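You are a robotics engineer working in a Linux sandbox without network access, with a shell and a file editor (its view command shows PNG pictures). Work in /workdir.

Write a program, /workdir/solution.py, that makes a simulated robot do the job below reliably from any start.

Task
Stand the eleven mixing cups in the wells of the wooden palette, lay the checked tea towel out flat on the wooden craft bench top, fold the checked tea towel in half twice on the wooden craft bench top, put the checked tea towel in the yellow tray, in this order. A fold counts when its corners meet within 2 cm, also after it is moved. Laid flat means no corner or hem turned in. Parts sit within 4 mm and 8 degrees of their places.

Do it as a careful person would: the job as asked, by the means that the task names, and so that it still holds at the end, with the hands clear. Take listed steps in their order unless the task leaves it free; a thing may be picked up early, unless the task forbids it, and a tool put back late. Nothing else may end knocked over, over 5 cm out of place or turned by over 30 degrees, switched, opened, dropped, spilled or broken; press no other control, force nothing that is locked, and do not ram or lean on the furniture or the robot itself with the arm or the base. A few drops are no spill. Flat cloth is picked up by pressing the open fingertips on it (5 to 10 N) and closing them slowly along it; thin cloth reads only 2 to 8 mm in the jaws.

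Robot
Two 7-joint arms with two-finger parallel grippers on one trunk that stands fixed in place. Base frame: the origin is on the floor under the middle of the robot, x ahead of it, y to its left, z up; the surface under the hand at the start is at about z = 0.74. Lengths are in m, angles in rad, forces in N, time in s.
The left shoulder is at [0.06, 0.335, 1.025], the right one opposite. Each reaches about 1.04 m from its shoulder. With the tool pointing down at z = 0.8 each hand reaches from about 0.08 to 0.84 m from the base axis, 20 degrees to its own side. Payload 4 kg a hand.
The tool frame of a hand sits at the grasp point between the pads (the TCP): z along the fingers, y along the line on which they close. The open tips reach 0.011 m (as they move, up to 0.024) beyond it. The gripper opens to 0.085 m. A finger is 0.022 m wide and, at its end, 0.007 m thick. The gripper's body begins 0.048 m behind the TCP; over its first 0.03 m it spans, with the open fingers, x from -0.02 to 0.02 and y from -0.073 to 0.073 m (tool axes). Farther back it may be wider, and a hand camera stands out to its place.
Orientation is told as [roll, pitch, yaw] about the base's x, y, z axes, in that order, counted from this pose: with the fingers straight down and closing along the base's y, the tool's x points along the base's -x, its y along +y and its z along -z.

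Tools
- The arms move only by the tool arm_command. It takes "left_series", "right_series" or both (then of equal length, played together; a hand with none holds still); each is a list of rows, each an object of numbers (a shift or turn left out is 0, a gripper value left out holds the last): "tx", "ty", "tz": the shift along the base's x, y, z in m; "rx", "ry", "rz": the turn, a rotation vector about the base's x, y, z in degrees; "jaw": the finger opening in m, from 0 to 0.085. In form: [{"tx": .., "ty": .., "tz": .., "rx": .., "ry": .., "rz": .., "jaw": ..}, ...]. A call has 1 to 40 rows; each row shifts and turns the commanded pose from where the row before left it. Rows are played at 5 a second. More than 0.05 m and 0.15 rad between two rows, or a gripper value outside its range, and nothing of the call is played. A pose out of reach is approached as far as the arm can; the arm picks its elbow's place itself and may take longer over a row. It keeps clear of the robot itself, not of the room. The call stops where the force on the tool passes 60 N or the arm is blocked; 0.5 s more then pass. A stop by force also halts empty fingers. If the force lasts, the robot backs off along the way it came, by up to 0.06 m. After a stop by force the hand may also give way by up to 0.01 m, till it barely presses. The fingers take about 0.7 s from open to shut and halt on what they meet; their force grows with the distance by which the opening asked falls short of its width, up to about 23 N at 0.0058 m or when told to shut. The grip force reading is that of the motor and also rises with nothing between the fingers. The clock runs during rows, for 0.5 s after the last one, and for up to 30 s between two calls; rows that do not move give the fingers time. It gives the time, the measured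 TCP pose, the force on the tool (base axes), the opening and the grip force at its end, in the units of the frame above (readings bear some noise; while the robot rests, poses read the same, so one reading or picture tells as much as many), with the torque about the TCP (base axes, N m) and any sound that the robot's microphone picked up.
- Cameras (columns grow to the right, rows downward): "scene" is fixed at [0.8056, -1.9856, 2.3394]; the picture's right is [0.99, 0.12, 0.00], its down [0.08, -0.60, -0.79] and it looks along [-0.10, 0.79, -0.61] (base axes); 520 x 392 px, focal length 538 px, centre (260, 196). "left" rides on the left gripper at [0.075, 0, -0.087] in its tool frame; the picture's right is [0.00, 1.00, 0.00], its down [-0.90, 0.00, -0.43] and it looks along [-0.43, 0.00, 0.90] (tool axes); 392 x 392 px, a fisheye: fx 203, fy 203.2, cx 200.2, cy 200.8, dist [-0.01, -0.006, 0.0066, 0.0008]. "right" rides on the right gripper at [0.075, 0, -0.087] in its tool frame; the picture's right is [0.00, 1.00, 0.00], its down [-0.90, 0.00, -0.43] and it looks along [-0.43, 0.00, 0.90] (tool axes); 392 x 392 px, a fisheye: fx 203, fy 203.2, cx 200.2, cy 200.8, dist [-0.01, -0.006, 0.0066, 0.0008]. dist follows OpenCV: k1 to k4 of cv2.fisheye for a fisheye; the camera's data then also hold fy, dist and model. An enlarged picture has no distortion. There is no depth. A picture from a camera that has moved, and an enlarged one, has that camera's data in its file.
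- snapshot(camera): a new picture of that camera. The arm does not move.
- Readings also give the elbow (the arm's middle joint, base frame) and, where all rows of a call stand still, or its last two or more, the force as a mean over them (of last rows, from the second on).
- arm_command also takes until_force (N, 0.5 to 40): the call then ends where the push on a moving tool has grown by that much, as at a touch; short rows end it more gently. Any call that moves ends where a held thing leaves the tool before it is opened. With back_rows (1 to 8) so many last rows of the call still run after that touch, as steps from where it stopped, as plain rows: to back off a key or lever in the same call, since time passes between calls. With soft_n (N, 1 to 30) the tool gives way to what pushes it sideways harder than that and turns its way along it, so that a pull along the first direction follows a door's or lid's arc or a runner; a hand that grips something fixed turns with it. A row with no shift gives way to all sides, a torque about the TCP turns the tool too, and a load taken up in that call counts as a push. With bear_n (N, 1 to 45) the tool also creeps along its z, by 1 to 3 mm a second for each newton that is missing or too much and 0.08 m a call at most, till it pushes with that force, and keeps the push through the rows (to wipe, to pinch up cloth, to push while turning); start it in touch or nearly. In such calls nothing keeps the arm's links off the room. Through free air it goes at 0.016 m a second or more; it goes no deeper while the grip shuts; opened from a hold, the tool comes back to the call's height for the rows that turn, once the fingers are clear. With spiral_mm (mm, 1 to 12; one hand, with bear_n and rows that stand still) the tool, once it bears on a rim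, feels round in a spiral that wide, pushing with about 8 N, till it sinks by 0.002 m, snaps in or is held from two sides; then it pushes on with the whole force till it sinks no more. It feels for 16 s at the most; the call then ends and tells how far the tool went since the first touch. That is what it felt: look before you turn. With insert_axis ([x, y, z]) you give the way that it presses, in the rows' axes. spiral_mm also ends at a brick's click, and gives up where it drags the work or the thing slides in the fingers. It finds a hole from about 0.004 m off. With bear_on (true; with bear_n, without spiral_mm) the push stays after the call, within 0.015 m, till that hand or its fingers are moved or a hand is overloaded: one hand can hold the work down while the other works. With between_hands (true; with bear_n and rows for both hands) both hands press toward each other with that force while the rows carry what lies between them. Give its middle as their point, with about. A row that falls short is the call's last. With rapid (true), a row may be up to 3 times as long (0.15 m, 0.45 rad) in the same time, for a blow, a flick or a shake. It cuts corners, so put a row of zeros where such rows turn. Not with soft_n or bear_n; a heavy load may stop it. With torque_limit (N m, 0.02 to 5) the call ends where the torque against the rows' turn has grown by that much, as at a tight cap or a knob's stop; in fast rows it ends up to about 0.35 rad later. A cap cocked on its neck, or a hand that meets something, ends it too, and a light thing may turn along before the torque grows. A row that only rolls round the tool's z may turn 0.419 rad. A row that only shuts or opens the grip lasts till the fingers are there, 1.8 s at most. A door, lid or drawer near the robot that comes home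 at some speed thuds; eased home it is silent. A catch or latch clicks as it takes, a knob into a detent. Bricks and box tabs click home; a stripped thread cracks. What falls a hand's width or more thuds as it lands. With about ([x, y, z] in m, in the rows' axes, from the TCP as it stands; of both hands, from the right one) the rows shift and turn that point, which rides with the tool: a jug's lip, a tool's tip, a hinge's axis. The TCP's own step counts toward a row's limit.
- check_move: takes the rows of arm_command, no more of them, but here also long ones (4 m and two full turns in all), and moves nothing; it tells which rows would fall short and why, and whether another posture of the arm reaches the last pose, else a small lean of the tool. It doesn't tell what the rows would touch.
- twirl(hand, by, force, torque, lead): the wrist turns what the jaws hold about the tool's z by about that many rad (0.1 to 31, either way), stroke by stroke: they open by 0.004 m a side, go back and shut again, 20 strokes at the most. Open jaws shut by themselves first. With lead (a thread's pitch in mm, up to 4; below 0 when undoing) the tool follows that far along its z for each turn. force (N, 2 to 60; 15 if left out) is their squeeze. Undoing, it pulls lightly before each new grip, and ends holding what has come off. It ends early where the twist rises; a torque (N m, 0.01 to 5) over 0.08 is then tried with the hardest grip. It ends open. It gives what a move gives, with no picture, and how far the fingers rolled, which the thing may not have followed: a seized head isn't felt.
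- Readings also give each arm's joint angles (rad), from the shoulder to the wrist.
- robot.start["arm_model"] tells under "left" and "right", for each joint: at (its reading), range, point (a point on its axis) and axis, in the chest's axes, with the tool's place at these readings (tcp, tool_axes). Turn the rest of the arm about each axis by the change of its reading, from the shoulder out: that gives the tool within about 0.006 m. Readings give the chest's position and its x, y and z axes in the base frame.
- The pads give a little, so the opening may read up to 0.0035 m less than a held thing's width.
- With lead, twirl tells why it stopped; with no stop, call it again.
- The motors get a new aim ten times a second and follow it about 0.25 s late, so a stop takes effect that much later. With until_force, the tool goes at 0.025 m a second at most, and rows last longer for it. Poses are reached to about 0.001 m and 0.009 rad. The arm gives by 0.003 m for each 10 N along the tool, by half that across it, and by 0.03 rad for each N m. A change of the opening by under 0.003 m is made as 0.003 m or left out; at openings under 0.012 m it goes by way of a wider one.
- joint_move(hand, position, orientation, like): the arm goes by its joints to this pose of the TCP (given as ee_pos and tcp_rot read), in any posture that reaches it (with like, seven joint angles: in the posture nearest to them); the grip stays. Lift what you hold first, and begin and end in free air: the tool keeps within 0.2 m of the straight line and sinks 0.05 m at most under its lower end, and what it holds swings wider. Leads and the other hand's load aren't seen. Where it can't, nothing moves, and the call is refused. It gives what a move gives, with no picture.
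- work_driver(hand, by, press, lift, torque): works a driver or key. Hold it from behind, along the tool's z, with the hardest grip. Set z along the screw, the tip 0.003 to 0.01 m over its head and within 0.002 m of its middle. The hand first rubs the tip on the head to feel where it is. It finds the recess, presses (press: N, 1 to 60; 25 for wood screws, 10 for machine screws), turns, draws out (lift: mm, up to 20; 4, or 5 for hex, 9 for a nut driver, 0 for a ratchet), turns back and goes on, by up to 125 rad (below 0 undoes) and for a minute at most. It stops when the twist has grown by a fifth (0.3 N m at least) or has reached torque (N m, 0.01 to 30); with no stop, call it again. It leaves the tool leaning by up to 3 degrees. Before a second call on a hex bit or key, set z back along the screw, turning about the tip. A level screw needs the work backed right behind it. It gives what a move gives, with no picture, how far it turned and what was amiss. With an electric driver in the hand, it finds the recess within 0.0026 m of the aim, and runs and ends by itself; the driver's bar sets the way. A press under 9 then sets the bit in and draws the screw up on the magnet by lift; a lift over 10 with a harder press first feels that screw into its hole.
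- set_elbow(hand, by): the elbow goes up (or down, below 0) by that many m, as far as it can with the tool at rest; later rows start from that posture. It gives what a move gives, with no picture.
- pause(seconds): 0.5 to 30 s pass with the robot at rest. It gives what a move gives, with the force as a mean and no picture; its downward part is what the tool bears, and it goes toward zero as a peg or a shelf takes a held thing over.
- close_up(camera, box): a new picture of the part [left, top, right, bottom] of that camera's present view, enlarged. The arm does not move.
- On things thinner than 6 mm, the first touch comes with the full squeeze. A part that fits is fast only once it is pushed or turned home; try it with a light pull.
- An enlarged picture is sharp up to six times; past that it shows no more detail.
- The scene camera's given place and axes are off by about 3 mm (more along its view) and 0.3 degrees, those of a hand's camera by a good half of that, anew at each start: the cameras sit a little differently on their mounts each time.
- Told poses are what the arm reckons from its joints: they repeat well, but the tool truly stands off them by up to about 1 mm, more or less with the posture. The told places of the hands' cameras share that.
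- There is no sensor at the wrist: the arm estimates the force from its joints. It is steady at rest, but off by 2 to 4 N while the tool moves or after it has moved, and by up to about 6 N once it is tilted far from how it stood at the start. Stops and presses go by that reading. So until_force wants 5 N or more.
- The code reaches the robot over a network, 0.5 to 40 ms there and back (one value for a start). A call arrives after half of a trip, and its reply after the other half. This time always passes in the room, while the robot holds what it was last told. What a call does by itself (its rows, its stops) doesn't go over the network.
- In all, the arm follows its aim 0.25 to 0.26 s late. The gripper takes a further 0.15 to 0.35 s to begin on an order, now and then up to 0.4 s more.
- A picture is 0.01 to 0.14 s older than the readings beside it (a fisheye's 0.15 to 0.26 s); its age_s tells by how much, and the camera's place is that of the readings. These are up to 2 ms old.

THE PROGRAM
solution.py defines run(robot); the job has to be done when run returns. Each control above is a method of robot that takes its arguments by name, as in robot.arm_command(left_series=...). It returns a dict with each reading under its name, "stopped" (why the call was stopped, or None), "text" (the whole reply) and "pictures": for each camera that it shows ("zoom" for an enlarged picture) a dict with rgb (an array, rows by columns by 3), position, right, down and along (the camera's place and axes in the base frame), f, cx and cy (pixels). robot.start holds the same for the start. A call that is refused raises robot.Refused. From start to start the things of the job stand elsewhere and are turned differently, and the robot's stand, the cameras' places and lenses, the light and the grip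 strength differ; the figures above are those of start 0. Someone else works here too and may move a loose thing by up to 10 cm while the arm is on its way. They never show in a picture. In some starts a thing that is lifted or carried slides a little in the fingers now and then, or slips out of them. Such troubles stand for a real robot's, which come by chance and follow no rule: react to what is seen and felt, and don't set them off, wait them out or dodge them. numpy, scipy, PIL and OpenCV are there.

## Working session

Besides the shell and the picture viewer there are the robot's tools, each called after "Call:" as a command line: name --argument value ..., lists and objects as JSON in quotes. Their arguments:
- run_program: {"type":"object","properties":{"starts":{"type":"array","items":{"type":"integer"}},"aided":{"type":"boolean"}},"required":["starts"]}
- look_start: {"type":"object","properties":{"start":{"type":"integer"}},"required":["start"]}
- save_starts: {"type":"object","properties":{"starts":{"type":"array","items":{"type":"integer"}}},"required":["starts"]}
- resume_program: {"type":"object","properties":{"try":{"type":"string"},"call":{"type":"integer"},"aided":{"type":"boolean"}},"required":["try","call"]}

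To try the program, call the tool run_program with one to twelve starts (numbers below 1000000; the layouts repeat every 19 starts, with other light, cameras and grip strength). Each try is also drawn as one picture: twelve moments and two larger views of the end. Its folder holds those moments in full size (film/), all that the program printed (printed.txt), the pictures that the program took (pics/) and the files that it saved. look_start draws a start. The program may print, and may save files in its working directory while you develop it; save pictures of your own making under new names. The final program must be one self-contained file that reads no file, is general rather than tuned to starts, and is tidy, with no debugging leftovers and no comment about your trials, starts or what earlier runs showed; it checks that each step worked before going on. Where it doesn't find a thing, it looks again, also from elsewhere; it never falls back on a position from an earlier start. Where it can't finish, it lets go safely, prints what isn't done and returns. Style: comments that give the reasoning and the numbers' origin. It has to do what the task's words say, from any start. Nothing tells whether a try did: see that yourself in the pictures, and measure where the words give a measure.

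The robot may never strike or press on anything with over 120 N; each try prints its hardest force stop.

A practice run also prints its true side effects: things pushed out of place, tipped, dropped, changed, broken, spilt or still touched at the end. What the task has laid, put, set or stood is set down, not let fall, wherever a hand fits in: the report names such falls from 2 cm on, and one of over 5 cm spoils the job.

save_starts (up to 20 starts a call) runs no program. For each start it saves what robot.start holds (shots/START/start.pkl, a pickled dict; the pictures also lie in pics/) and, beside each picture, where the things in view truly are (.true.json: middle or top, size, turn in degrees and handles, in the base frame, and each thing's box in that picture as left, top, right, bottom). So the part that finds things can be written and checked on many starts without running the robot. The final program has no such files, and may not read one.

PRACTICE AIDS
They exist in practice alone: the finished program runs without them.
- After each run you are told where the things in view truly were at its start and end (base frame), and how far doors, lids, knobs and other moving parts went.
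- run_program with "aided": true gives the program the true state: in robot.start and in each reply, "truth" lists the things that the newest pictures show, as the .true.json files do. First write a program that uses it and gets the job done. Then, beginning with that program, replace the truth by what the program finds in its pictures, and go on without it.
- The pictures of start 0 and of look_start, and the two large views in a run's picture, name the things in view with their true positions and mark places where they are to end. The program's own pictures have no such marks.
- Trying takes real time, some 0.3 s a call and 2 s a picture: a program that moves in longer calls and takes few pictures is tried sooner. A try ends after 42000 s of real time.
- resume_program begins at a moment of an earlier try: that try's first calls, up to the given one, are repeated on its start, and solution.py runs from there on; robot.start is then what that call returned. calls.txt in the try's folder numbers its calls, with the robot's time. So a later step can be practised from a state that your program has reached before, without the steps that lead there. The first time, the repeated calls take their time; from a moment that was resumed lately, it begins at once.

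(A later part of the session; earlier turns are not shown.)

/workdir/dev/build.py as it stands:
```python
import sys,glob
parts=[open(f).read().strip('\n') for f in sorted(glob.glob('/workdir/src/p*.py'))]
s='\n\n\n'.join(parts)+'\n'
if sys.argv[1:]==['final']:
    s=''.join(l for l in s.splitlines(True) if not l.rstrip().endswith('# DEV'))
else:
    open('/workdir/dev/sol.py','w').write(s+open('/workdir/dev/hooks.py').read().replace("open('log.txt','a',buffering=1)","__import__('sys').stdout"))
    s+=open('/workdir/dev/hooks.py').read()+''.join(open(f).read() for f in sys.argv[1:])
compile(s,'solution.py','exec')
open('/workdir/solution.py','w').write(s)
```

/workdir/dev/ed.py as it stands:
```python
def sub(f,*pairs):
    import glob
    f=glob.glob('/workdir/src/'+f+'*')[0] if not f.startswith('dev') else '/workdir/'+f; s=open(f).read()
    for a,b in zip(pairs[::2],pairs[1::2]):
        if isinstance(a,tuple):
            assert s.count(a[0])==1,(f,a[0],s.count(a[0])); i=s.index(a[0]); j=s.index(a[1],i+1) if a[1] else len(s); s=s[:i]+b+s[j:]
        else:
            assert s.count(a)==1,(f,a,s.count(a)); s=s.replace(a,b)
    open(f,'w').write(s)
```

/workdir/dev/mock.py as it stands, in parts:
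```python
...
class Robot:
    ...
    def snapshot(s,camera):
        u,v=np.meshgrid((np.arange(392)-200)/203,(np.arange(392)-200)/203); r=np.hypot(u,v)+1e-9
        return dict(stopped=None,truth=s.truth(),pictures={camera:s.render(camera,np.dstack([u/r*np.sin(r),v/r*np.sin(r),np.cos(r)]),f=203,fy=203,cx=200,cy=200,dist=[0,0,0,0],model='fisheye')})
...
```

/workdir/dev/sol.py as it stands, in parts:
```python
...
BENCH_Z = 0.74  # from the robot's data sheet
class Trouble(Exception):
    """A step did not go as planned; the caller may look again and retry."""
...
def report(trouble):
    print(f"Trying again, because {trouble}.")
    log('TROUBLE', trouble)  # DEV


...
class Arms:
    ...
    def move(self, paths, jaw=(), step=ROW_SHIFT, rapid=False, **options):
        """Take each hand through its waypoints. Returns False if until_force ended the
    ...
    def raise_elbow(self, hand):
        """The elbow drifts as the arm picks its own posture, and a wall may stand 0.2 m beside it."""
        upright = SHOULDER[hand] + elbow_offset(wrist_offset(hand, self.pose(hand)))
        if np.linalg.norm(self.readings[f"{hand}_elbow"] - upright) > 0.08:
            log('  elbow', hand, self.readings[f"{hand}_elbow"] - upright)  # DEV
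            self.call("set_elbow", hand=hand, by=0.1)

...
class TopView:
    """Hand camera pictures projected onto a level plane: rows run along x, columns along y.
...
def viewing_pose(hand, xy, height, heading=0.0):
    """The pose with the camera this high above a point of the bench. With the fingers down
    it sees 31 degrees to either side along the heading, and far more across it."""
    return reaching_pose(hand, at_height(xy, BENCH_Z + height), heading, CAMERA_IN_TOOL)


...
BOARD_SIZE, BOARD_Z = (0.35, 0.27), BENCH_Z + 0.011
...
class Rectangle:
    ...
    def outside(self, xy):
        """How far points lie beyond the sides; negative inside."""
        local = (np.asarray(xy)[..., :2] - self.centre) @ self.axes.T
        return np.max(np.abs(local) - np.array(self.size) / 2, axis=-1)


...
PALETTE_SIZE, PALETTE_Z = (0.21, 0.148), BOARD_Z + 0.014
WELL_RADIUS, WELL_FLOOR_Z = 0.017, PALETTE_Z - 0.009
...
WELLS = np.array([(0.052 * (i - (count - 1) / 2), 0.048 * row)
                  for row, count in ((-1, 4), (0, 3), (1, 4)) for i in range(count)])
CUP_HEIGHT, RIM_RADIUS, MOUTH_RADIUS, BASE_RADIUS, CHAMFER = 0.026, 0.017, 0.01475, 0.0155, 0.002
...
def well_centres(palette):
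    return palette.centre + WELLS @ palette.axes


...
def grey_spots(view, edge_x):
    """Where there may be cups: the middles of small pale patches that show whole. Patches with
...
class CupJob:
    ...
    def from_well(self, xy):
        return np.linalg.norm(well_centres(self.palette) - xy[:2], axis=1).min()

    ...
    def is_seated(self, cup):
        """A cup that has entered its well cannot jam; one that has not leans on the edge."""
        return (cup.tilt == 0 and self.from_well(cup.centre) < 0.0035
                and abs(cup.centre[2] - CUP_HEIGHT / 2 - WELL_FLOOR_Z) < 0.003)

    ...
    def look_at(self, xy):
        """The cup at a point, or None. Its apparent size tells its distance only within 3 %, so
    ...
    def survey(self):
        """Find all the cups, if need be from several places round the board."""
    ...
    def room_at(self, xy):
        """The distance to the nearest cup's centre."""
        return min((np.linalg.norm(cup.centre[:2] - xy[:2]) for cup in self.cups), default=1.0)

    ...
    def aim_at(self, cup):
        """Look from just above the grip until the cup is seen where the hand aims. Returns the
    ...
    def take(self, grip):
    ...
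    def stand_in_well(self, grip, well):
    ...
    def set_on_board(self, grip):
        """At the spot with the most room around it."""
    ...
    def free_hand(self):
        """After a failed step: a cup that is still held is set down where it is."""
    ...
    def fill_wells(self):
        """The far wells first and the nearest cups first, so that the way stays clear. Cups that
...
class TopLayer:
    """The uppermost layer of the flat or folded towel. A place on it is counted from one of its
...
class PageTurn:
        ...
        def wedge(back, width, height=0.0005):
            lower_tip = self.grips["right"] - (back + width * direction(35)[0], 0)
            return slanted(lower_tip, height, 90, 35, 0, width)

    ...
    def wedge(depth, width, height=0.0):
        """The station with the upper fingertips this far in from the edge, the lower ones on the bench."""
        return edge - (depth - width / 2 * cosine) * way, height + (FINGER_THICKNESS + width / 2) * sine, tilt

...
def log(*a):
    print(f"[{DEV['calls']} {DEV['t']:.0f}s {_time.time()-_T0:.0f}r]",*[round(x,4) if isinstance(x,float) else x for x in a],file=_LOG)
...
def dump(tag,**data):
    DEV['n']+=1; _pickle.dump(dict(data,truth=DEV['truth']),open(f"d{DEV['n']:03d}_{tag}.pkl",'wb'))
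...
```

```bash
cd /workdir && sed 's/array//g' runs/036_start648/log.txt | cut -c1-200 | sed -n 120,156p; ls runs/036_start648/pics | sed -n 1,400p | tr '\n' ' ' | cut -c1-3000; ls runs/036_start648/*.pkl | head -70 | tr '\n' ' '
```

```text
[205 276s 924r] green board Rectangle(centre=([ 0.51, -0.48]), angle=0.0, size=(0.34049993896484376, 0.26249993896484375))
[209 281s 938r]     fit [ 0.558 -0.562] Cup(centre=([ 0.5519, -0.5586,  0.7688]), tilt=3.397657931815609, towards=-29.355917916312677) 1.31
[210 281s 941r]     fit [ 0.557 -0.509] Cup(centre=([ 0.5556, -0.5082,  0.7615]), tilt=8.517311577449767, towards=157.28186099152038) 1.22
[211 281s 945r]     fit [ 0.557 -0.398] Cup(centre=([ 0.5527, -0.399 ,  0.7663]), tilt=0.5613857005991376, towards=33.2789451104408) 1.21
[212 281s 948r]     fit [ 0.557 -0.454] Cup(centre=([ 0.5578, -0.455 ,  0.7611]), tilt=18.19220960040279, towards=166.22577761137467) 1.2
[213 281s 952r]     fit [ 0.607 -0.535] Cup(centre=([ 0.5997, -0.5329,  0.7673]), tilt=1.8668107811110166, towards=-38.36408126397293) 1.26
[214 281s 954r]     fit [ 0.606 -0.482] Cup(centre=([ 0.6002, -0.4807,  0.767 ]), tilt=1.783282692174611, towards=-18.184769315184784) 1.3
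[215 281s 955r]     fit [ 0.607 -0.427] Cup(centre=([ 0.6007, -0.4282,  0.7662]), tilt=1.0710888942229113, towards=-5.794501388236143) 1.33
[216 281s 957r]     fit [ 0.656 -0.4  ] Cup(centre=([ 0.6488, -0.4028,  0.7661]), tilt=1.020394847730497, towards=26.93747746513634) 1.31
[217 281s 959r]     fit [ 0.656 -0.454] Cup(centre=([ 0.6509, -0.4543,  0.7627]), tilt=0.4306303272810995, towards=-95.1725496969688) 1.37
[218 281s 961r]     fit [ 0.658 -0.563] Cup(centre=([ 0.6491, -0.5591,  0.7676]), tilt=2.0457688815027804, towards=-43.1716403553093) 1.32
[219 281s 962r]     fit [ 0.656 -0.509] Cup(centre=([ 0.6511, -0.5074,  0.763 ]), tilt=1.3416349426608825, towards=-111.43399139609718) 1.34
[219 281s 962r] survey 11 10
[222 289s 973r]     fit [ 0.558 -0.455] Cup(centre=([ 0.5522, -0.4555,  0.7686]), tilt=0.6750573300075593, towards=-137.80758906703787) 1.32
[225 293s 983r]     fit [ 0.552 -0.456] Cup(centre=([ 0.5512, -0.453 ,  0.7655]), tilt=2.3533357677055324, towards=-53.67035692188113) 1.38
[225 293s 983r] take CupGrip(cup=Cup(centre=([ 0.5524, -0.455 ,  0.769 ]), tilt=0.0, towards=0.0), heading=-60, lean=0, righted=0.0)
[225 293s 983r]   ERR [ 0.4 -1.   0. ] 0 0
[228 298s 998r]   holds 0.0327
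[231 302s 1019r]   inserted [ 0.0004 -0.0005  0.0005 -0.0911  0.1144 -0.1148] [-0.2 -0.7  4.7]
[235 306s 1031r]     fit [ 0.552 -0.455] Cup(centre=([ 0.5512, -0.4558,  0.7676]), tilt=0.558975439346607, towards=-102.22297286583533) 1.43
[235 306s 1031r]   seated [-0.0002 -0.0012]
[235 306s 1031r]   ERR [-0.1 -0.9  0. ] 0 0
[239 310s 1045r] green board Rectangle(centre=([ 0.51  , -0.4807]), angle=0.0, size=(0.3405, 0.261))
[243 314s 1061r]     fit [ 0.558 -0.397] Cup(centre=([ 0.5523, -0.3992,  0.767 ]), tilt=0.5627056492767697, towards=57.27378855210997) 1.25
[244 314s 1062r]     fit [ 0.558 -0.563] Cup(centre=([ 0.5518, -0.5587,  0.769 ]), tilt=3.108694134863707, towards=-24.210475121401213) 1.3
[245 314s 1064r]     fit [ 0.558 -0.509] Cup(centre=([ 0.556 , -0.5074,  0.7611]), tilt=8.989167294537818, towards=-177.39907691590508) 1.22
[246 314s 1067r]     fit [ 0.556 -0.455] Cup(centre=([ 0.5528, -0.4548,  0.7644]), tilt=1.9172557208097727, towards=-178.08608084015898) 1.19
[247 314s 1072r]     fit [ 0.607 -0.536] Cup(centre=([ 0.6019, -0.5336,  0.7634]), tilt=1.5279354090151473, towards=-128.01475738323987) 1.31
[248 314s 1073r]     fit [ 0.607 -0.481] Cup(centre=([ 0.6003, -0.4806,  0.7665]), tilt=1.7486978251932408, towards=-20.488836997543082) 1.31
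[249 314s 1075r]     fit [ 0.609 -0.426] Cup(centre=([ 0.6007, -0.4281,  0.7662]), tilt=1.6384849529734762, towards=-9.423067770664867) 1.33
[250 314s 1077r]     fit [ 0.656 -0.4  ] Cup(centre=([ 0.6484, -0.4028,  0.7667]), tilt=1.346043466705556, towards=18.078332352089248) 1.32
[251 314s 1078r]     fit [ 0.658 -0.509] Cup(centre=([ 0.6494, -0.5071,  0.7658]), tilt=0.9367471657460293, towards=-36.59477229506954) 1.32
[252 314s 1080r]     fit [ 0.658 -0.455] Cup(centre=([ 0.6512, -0.4542,  0.7623]), tilt=0.7430329087403821, towards=-111.57254940984267) 1.37
[253 314s 1082r]     fit [ 0.658 -0.563] Cup(centre=([ 0.6488, -0.5588,  0.768 ]), tilt=1.7271381464805882, towards=-45.71164321152003) 1.34
[253 314s 1082r] survey 11 11
[254 314s 1084r] CUPS 11 True 0.0045 [0.769, 0.773] 24
[258 325s 1106r] yellow tray Rectangle(centre=([0.5161, 0.1889]), angle=8.365885734558105, size=(0.265162841796875, 0.21701887512207033))
runs/036_start648/d001_survey.pkl runs/036_start648/d002_cup.pkl runs/036_start648/d003_cup.pkl runs/036_start648/d004_cup.pkl runs/036_start648/d005_cup.pkl runs/036_start648/d006_cup.pkl runs/036_start648/d007_cup.pkl runs/036_start648/d008_cup.pkl runs/036_start648/d009_cup.pkl runs/036_start648/d010_cup.pkl runs/036_start648/d011_cup.pkl runs/036_start648/d012_cup.pkl runs/036_start648/d013_cup.pkl runs/036_start648/d014_cup.pkl runs/036_start648/d015_cup.pkl runs/036_start648/d016_cup.pkl runs/036_start648/d017_cup.pkl runs/036_start648/d018_cup.pkl runs/036_start648/d019_cup.pkl runs/036_start648/d020_cup.pkl runs/036_start648/d021_cup.pkl runs/036_start648/d022_cup.pkl runs/036_start648/d023_cup.pkl runs/036_start648/d024_cup.pkl runs/036_start648/d025_cup.pkl runs/036_start648/d026_cup.pkl runs/036_start648/d027_cup.pkl runs/036_start648/d028_cup.pkl runs/036_start648/d029_cup.pkl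 runs/036_start648/d030_cup.pkl runs/036_start648/d031_cup.pkl runs/036_start648/d032_cup.pkl runs/036_start648/d033_cup.pkl runs/036_start648/d034_cup.pkl runs/036_start648/d035_cup.pkl runs/036_start648/d036_cup.pkl runs/036_start648/d037_cup.pkl runs/036_start648/d038_cup.pkl runs/036_start648/d039_survey.pkl runs/036_start648/d040_cup.pkl runs/036_start648/d041_cup.pkl runs/036_start648/d042_cup.pkl runs/036_start648/d043_cup.pkl runs/036_start648/d044_cup.pkl runs/036_start648/d045_cup.pkl runs/036_start648/d046_cup.pkl runs/036_start648/d047_cup.pkl runs/036_start648/d048_cup.pkl runs/036_start648/d049_cup.pkl runs/036_start648/d050_cup.pkl runs/036_start648/d051_cup.pkl runs/036_start648/d052_cup.pkl runs/036_start648/d053_cup.pkl runs/036_start648/d054_survey.pkl runs/036_start648/d055_cup.pkl runs/036_start648/d056_cup.pkl runs/036_start648/d057_cup.pkl runs/036_start648/d058_cup.pkl runs/036_start648/d059_cup.pkl runs/036_start648/d060_cup.pkl runs/036_start648/d061_cup.pkl runs/036_start648/d062_cup.pkl runs/036_start648/d063_cup.pkl runs/036_start648/d064_cup.pkl runs/036_start648/d065_cup.pkl runs/036_start648/d066_towel.pkl runs/036_start648/d067_towel.pkl runs/036_start648/d068_towel.pkl runs/036_start648/d069_towel.pkl runs/036_start648/d070_towel.pkl ls: cannot access 'runs/036_start648/pics': No such file or directory
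```

```bash
cd /workdir && grep -n "!!" runs/061_start6*/log.txt | grep -v "as much as was asked\|check_move\|left the tool" | cut -c1-260 | head -20; grep -n -B12 -A6 "other arm" runs/061_start681/log.txt | sed 's/array//g' | cut -c1-240 | head -60
```

```text
runs/061_start614/log.txt:71:[171 242s 1237r]   !! arm_command  right hand out of reach, approached as far as the arm can: row 4 (row 4: the arm would meet the other arm; short by 0.012 m and 0.0 rad)
runs/061_start681/log.txt:82:[199 279s 1419r]   !! arm_command stopped in row 4 (left hand): the arm was blocked (hand on the other arm); the commanded pose is now the measu
12-[43 52s 77r] == unravel 0
13-[48 62s 143r] pinched [('right', ([ 0.5402, -0.1469]), 0.0, ([-1.2, -0.8,  9.6]), 0.7654)]
14-[48 62s 143r] TROUBLE the right hand holds no cloth
15-[57 69s 169r] look [([0.61, -0.213], 0, 0.41)] hems []
16-[57 69s 169r]   TRUE  [[0.464, -0.132, 0.741], [0.428, 0.01, 0.741], [0.45, 0.005, 0.748], [0.603, -0.185, 0.741]] 0.31 0.79
17-[57 69s 169r] == unravel 1
18-[62 79s 191r]   !! arm_command stopped in row 15 (right hand): the held thing left the tool; the commanded pose is now the measured one
19-[62 79s 191r] pinched [('right', ([ 0.5462, -0.1499]), 0.0257, ([0.1, 0. , 1.1]), 0.7658)]
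20-[64 81s 199r] TROUBLE stopped in row 15 (right hand): the held thing left the tool; the commanded pose is now the measured one
21-[71 85s 204r] look [([0.616, -0.211], 0, 0.43)] hems []
22-[71 85s 204r]   TRUE  [[0.464, -0.131, 0.741], [0.428, 0.009, 0.741], [0.449, 0.004, 0.748], [0.612, -0.184, 0.741]] 0.31 0.792
23-[71 85s 204r] == unravel 2
24:[72 85s 204r]   !! check_move  left hand would fall short: row 2, 3 (row 2: the arm would meet the other arm; short by 0.014 m and 0.017 rad; another posture of the arm reaches the last pose)
25-[77 103s 364r] pinched [('right', ([ 0.4787, -0.068 ]), 0.0031, ([ 0. , -1.1,  8.8]), 0.7689)]
26-[78 104s 377r]   lifted [0.0028]
27-[79 110s 430r]   TRUE hang [[0.794, 0.132, 0.826], [0.76, 0.176, 1.07], [0.699, 0.041, 1.195], [0.766, 0.092, 0.873]] 0.12 1.244
28-[87 118s 498r] look [([0.568, 0.014], 2, 0.08), ([0.487, 0.038], 1, 0.26), ([0.562, -0.107], 1, 0.39)] hems [6.5]
29-[87 118s 498r]   TRUE  [[0.569, 0.016, 0.741], [0.457, -0.207, 0.745], [0.321, -0.337, 0.866], [0.565, -0.104, 0.745]] 0.41 0.892
30-[91 133s 629r] pinched [('left', ([ 0.529 , -0.0081]), 0.004, ([ 0.2, -1.6,  9.2]), 0.7662)]
--
70-[185 266s 1376r] look [([0.34, -0.083], 0, 0.13), ([0.581, -0.147], 0, 0.16), ([0.375, 0.089], 1, 0.4), ([0.433, -0.138], 1, 0.43)] hems [3.0, 4.2]
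71-[185 266s 1376r]   TRUE  [[0.377, 0.094, 0.751], [0.394, 0.114, 0.756], [0.338, -0.081, 0.741], [0.449, -0.138, 0.741]] 0.44 0.77
72-[185 266s 1376r] RESULT [ 27. 125.] share 0.453 body [ 11. -40.] box [ 45. -22.]
73-[186 266s 1377r] == fold 2 [[0.3857 0.1099]
74- [0.5704 0.1102]] [[ 0.3436 -0.0881]
75- [ 0.5793 -0.1489]] overhang [-0.0051 -0.0048]
76-[187 266s 1377r]   ridge [('left', ([0.5454, 0.1101]), 0, 0), ('right', ([0.4107, 0.1099]), 0, 10)]
77-[191 273s 1390r]   TRUE down [[0.379, 0.086, 0.75], [0.393, 0.095, 0.757], [0.338, -0.081, 0.741], [0.449, -0.138, 0.741]] 0.41 0.771
78-[194 274s 1403r]   TRUE up [[0.378, 0.079, 0.752], [0.393, 0.088, 0.758], [0.338, -0.081, 0.741], [0.449, -0.138, 0.741]] 0.4 0.772
79-[197 276s 1412r]   TRUE shut [[0.378, 0.078, 0.753], [0.393, 0.086, 0.758], [0.338, -0.081, 0.741], [0.449, -0.138, 0.741]] 0.4 0.773
80-[197 276s 1412r] scooped [(0.0, ([-6.4, 22.6, -3.2]), ([0.5452, 0.0904, 0.772 ])), (0.0, ([  7.5, -24.4,   6.6]), ([0.4172, 0.0712, 0.7734]))]
81-[197 276s 1412r] TROUBLE the left hand holds no cloth
82:[199 279s 1419r]   !! arm_command stopped in row 4 (left hand): the arm was blocked (hand on the other arm); the commanded pose is now the measu
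83:[199 279s 1419r] TROUBLE stopped in row 4 (left hand): the arm was blocked (hand on the other arm); the commanded pose is now the measured one
84-[205 288s 1430r] yellow tray Rectangle(centre=([0.4507, 0.1979]), angle=1.0809239149093628, size=(0.26746185302734377, 0.21907424926757812))
85-[208 291s 1434r] follow tray [-0.0009  0.0003  0.4345]
86-[217 306s 1551r] yellow tray Rectangle(centre=([0.3697, 0.3262]), angle=0.0, size=(0.2669999694824219, 0.21900001525878907))
87-[224 311s 1561r] look [([0.297, 0.001], 0, 0.17), ([0.537, 0.006], 0, 0.27), ([0.396, -0.032], 1, 0.3), ([0.423, -0.043], 1, 0.3), ([0.288, 0.221], 2, 0.37)] hems [4.5]
88-[224 311s 1561r]   TRUE  [[0.299, 0.213, 0.763], [0.31, 0.216, 0.757], [0.295, 0.002, 0.741], [0.412, -0.029, 0.741]] 0.42 0.773
89-[224 311s 1561r] == unravel 0
--
123-[305 454s 2746r] look [([0.565, -0.041], 1, 0.31), ([0.583, -0.017], 1, 0.31)] hems []
124-[305 454s 2746r]   TRUE  [[0.402, 0.047, 0.741], [0.315, 0.206, 0.852], [0.414, 0.026, 0.741], [0.566, -0.024, 0.741]] 0.47 0.897
125-[309 468s 2879r] pinched [('right', ([0.5391, 0.0072]), 0.0028, ([ 0.6, -0.8,  9.1]), 0.7655)]
126-[310 470s 2902r]   lifted [0.0025]
127-[312 476s 2986r]   !! arm_command stopped in row 11 (left hand): the force on the tool changed by as much as was asked; the commanded pose now l
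128-[312 476s 2986r]   stretched 0.37 [-0.2 -2.7  0.7] [1.4 3.3 0.5]
129-[312 476s 2986r]   TRUE  [[0.329, -0.043, 0.959], [0.301, 0.176, 1.114], [0.301, 0.036, 0.93], [0.302, -0.245, 1.107]] 0.14 1.158
130-[313 480s 3038r]   TRUE laid [[0.508, -0.048, 0.741], [0.665, 0.165, 0.745], [0.488, 0.035, 0.741], [0.672, -0.239, 0.741]] 0.44 0.785
131-[322 487s 3063r] look [([0.485, 0.023], 0, 0.08), ([0.508, -0.059], 2, 0.22)] hems [5.5]
132-[322 487s 3063r]   TRUE  [[0.505, -0.057, 0.741], [0.659, 0.141, 0.743], [0.485, 0.025, 0.741], [0.692, -0.245, 0.741]] 0.5 0.77
133-[322 487s 3063r] == unravel 0
134-[322 487s 3063r]   VARIANT tipw 0.04
135:[323 487s 3064r]   !! check_move  left hand would fall short: row 2 (row 2: the arm would meet the other arm; short by 0.033 m and 0.087 rad; another posture of the arm reaches the last pose)
136-[328 505s 3158r] pinched [('right', ([0.531 , 0.0029]), 0.0028, ([-0.1, -1.6,  8.2]), 0.7656)]
137-[329 506s 3172r]   lifted [0.0028]
138-[330 512s 3219r]   TRUE hang [[0.708, 0.144, 0.826], [0.689, 0.123, 1.003], [0.752, 0.049, 1.229], [0.753, 0.046, 0.925]] 0.09 1.247
139-[338 520s 3287r] look [([0.607, -0.184], 1, 0.14)] hems [4.0, 5.0]
140-[338 520s 3287r]   TRUE  [[0.544, 0.083, 0.741], [0.399, -0.154, 0.741], [0.336, -0.303, 0.875], [0.6, -0.177, 0.752]] 0.44 0.882
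141-[342 534s 3445r] pinched [('left', ([0.5165, 0.0315]), 0.0081, ([1.4, 0.3, 8.8]), 0.7661)]
```

```bash
cd /workdir && cp -r src src_bak18 && cat > /tmp/ed3.py <<'EOF'
import sys; sys.path.insert(0,'/workdir/dev')
from ed import sub
sub('p5','''        if self.palette.outside(xy) < 0:
            return WELL_FLOOR_Z if self.from_well(xy) < WELL_RADIUS else PALETTE_Z
        return BOARD_Z if self.board.outside(xy) < 0 else BENCH_Z
''','''        """A cup that stands beside an edge keeps a whole radius from it."""
        if self.palette.outside(xy) < BASE_RADIUS / 2:
            return WELL_FLOOR_Z if self.from_well(xy) < WELL_RADIUS else PALETTE_Z
        return BOARD_Z if self.board.outside(xy) < BASE_RADIUS / 2 else BENCH_Z
''',
('''        self.cups = []
        for offset in''','''    def room_at(self'''),
'''        begun, self.cups = bool(self.cups), []
        if begun:  # aslant, since from right above a cup that leans in its well may pass for upright
            spot = self.palette.centre - (0.15, 0)
            self.arms.move({"right": viewing_pose("right", spot, 0.25, -90)}, rapid=True)
            self.note_cups_at(well_centres(self.palette))
        for offset in ((-0.05, 0), (0, 0.18), (-0.18, 0.1), (-0.1, -0.18), (0.15, -0.1), (0.1, 0.35)):
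            if len(self.cups) >= len(WELLS) + self.mistaken or self.seated == len(WELLS):
                break
            spot = board.centre + offset
            self.arms.move({"right": viewing_pose("right", spot, 0.38, -90)}, rapid=True)
            view = TopView([self.eyes.snapshot("right")], spot - 0.35, spot + 0.35, BENCH_Z, 0.0015)
            dump('survey', pictures=[self.eyes.last['right'][0]], edge_x=self.edge_x)  # DEV
            self.note_cups_at(xy for xy in grey_spots(view, self.edge_x)
                              if board.outside(xy) < 0.08 + np.linalg.norm(offset))
        log('survey', len(self.cups), self.seated, [round(1000 * self.from_well(c.centre), 1) for c in self.cups if self.palette.outside(c.centre) < 0])  # DEV

    def note_cups_at(self, points):
        for xy in points:
            cup = self.look_at(xy) if self.room_at(xy) > 0.02 else None
            if cup and self.room_at(cup.centre) > 0.02:
                self.cups.append(cup)

''',
('''    def fill_wells(self):''',None),
'''    def fill_wells(self):
        """The far wells first and the nearest cups first, so that the way stays clear. Cups that
        have fallen over come last, when there is room to right them on the board. Returns
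        whether any had to be moved."""
        moved = False
        for _ in range(3 * len(WELLS)):
            loose = [cup for cup in self.cups if not self.is_seated(cup)]
            if not loose or self.seated == len(WELLS):
                break
            grip = self.aim_at(min(loose, key=lambda cup: self.palette.outside(cup.centre)
                                   + (self.board.outside(cup.centre) > 0)))
            if grip is None:
                log('MISTAKEN')  # DEV
                self.mistaken += 1
            elif self.is_seated(grip.cup):  # the closer look counts
                self.cups.append(grip.cup)
            else:
                moved = True
                self.take(grip)
                free = [well for well in well_centres(self.palette) if self.room_at(well) > 0.045]
                if grip.cup.tilt == 0 and free:
                    self.stand_in_well(grip, max(free, key=lambda well: well[0] - 0.1 * well[1]))
                else:
                    self.set_on_board(grip)
        return moved

    def do(self):
        """Until all cups are seen in their wells, with none moved since."""
        for _ in range(15):
            try:
                self.free_hand()
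                self.survey()
                if not self.fill_wells() and self.seated == len(WELLS):
                    self.free_hand()
                    return
            except Trouble as trouble:
                report(trouble)
        self.free_hand()
        raise Trouble(f"only {self.seated} cups are seen in their wells")
''')
sub('p1','''    def raise_elbow(self, hand):''','''    def raise_elbow(self, hand, tolerance=0.08):''','''upright) > 0.08:''','''upright) > tolerance:''')
sub('p8','''        arms.move({"right": [wedge(0.016, opening), wedge(0, opening)]}, step=0.008)
''','''        arms.raise_elbow("left", 0.025)  # the slanting hand brings it further out than any other step
        arms.move({"right": [wedge(0.016, opening), wedge(0, opening)]}, step=0.008)
''')
EOF
python3 /tmp/ed3.py && cat >> dev/y3.py <<'EOF'
_least_gap=TopLayer.least_gap
def _lg(self):
    g=_least_gap(self)
    return min(g,0.017) if g<0.024 else g
TopLayer.least_gap=_lg
EOF
python3 dev/build.py dev/y3.py && cat dev/y3.py && cd /workdir && sed -i 's/^BUDGET=.*/BUDGET=6500/' dev/y3.py && python3 dev/build.py dev/y3.py && (N=400 timeout 500 python3 dev/mock.py 703 flat | grep -v "fit \|ERR" | sed -n '1,3p;/survey/p;/TROUBLE/p;/CRASH/,$p' | head -30)
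```

```text
_run=run
def run(robot):
    import traceback
    DEV['budget']=BUDGET
    try:
        _run(robot); log('JOB END')
        while _time.time()-_T0<BUDGET-1800: DEV['towel'].do()
    except OutOfTime: log('END budget')
    except Exception: log('CRASH',traceback.format_exc()); raise
BUDGET=7000
_least_gap=TopLayer.least_gap
def _lg(self):
    g=_least_gap(self)
    return min(g,0.017) if g<0.024 else g
TopLayer.least_gap=_lg
```

```bash
cd /workdir; grep -v "fit \|ERR" /tmp/mock_start703/log.txt | sed 's/array//g' | cut -c1-200 | sed -n '/survey/p;/TROUBLE/p;/CUPS/p;/CRASH/,$p' | head -20; tail -5 /tmp/mock_start703/log.txt | cut -c1-200
```

```text
[50 38s 23r] survey 11 0 []
[210 167s 51r] survey 11 11 [0.1, 0.1, 0.1, 0.1, 0.1, 0.1, 0.1, 0.1, 0.1, 0.1, 0.1]
[211 167s 52r] CUPS 11 True 0.0 [0.7690832691319599] 0
[257 217s 64r] TROUBLE the corners of the first fold do not meet
[352 313s 94r] TROUBLE the corners of the folded towel do not meet
[1971 2447s 435r] survey 11 11 [0.1, 0.1, 0.1, 0.1, 0.1, 0.1, 0.1, 0.1, 0.1, 0.1, 0.1]
[1972 2447s 435r] CUPS 11 True 0.0 [0.7690832691319599] 0
[2468 2834s 496r] yellow tray Rectangle(centre=array([0.608 , 0.4254]), angle=0.0, size=(0.26999993896484376, 0.22199996948242187))
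[2472 2836s 497r] yellow tray Rectangle(centre=array([0.608 , 0.4254]), angle=0.0, size=(0.26999993896484376, 0.22199996948242187))
[2475 2838s 498r] follow tray [ 0.001   0.     -0.0484]
[2484 2846s 498r] yellow tray Rectangle(centre=array([0.608 , 0.2606]), angle=5.117314338684082, size=(0.2723578186035156, 0.222007080078125))
[2488 2849s 499r] yellow tray Rectangle(centre=array([0.6081, 0.2607]), angle=5.06361722946167, size=(0.2723128356933594, 0.22192796325683595))
```

```bash
cd /workdir && sed -i "s/while _time.time()-_T0<BUDGET-1800: /while _time.time()-_T0<BUDGET-2200 and DEV['t']<1500: /" dev/y3.py && python3 dev/build.py dev/y3.py && tail -16 solution.py
```

```text
_run=run
def run(robot):
    import traceback
    DEV['budget']=BUDGET
    try:
        _run(robot); log('JOB END')
        while _time.time()-_T0<BUDGET-2200 and DEV['t']<1500: DEV['towel'].do()
    except OutOfTime: log('END budget')
    except Exception: log('CRASH',traceback.format_exc()); raise
BUDGET=6500
_least_gap=TopLayer.least_gap
def _lg(self):
    g=_least_gap(self)
    return min(g,0.017) if g<0.024 else g
TopLayer.least_gap=_lg
```

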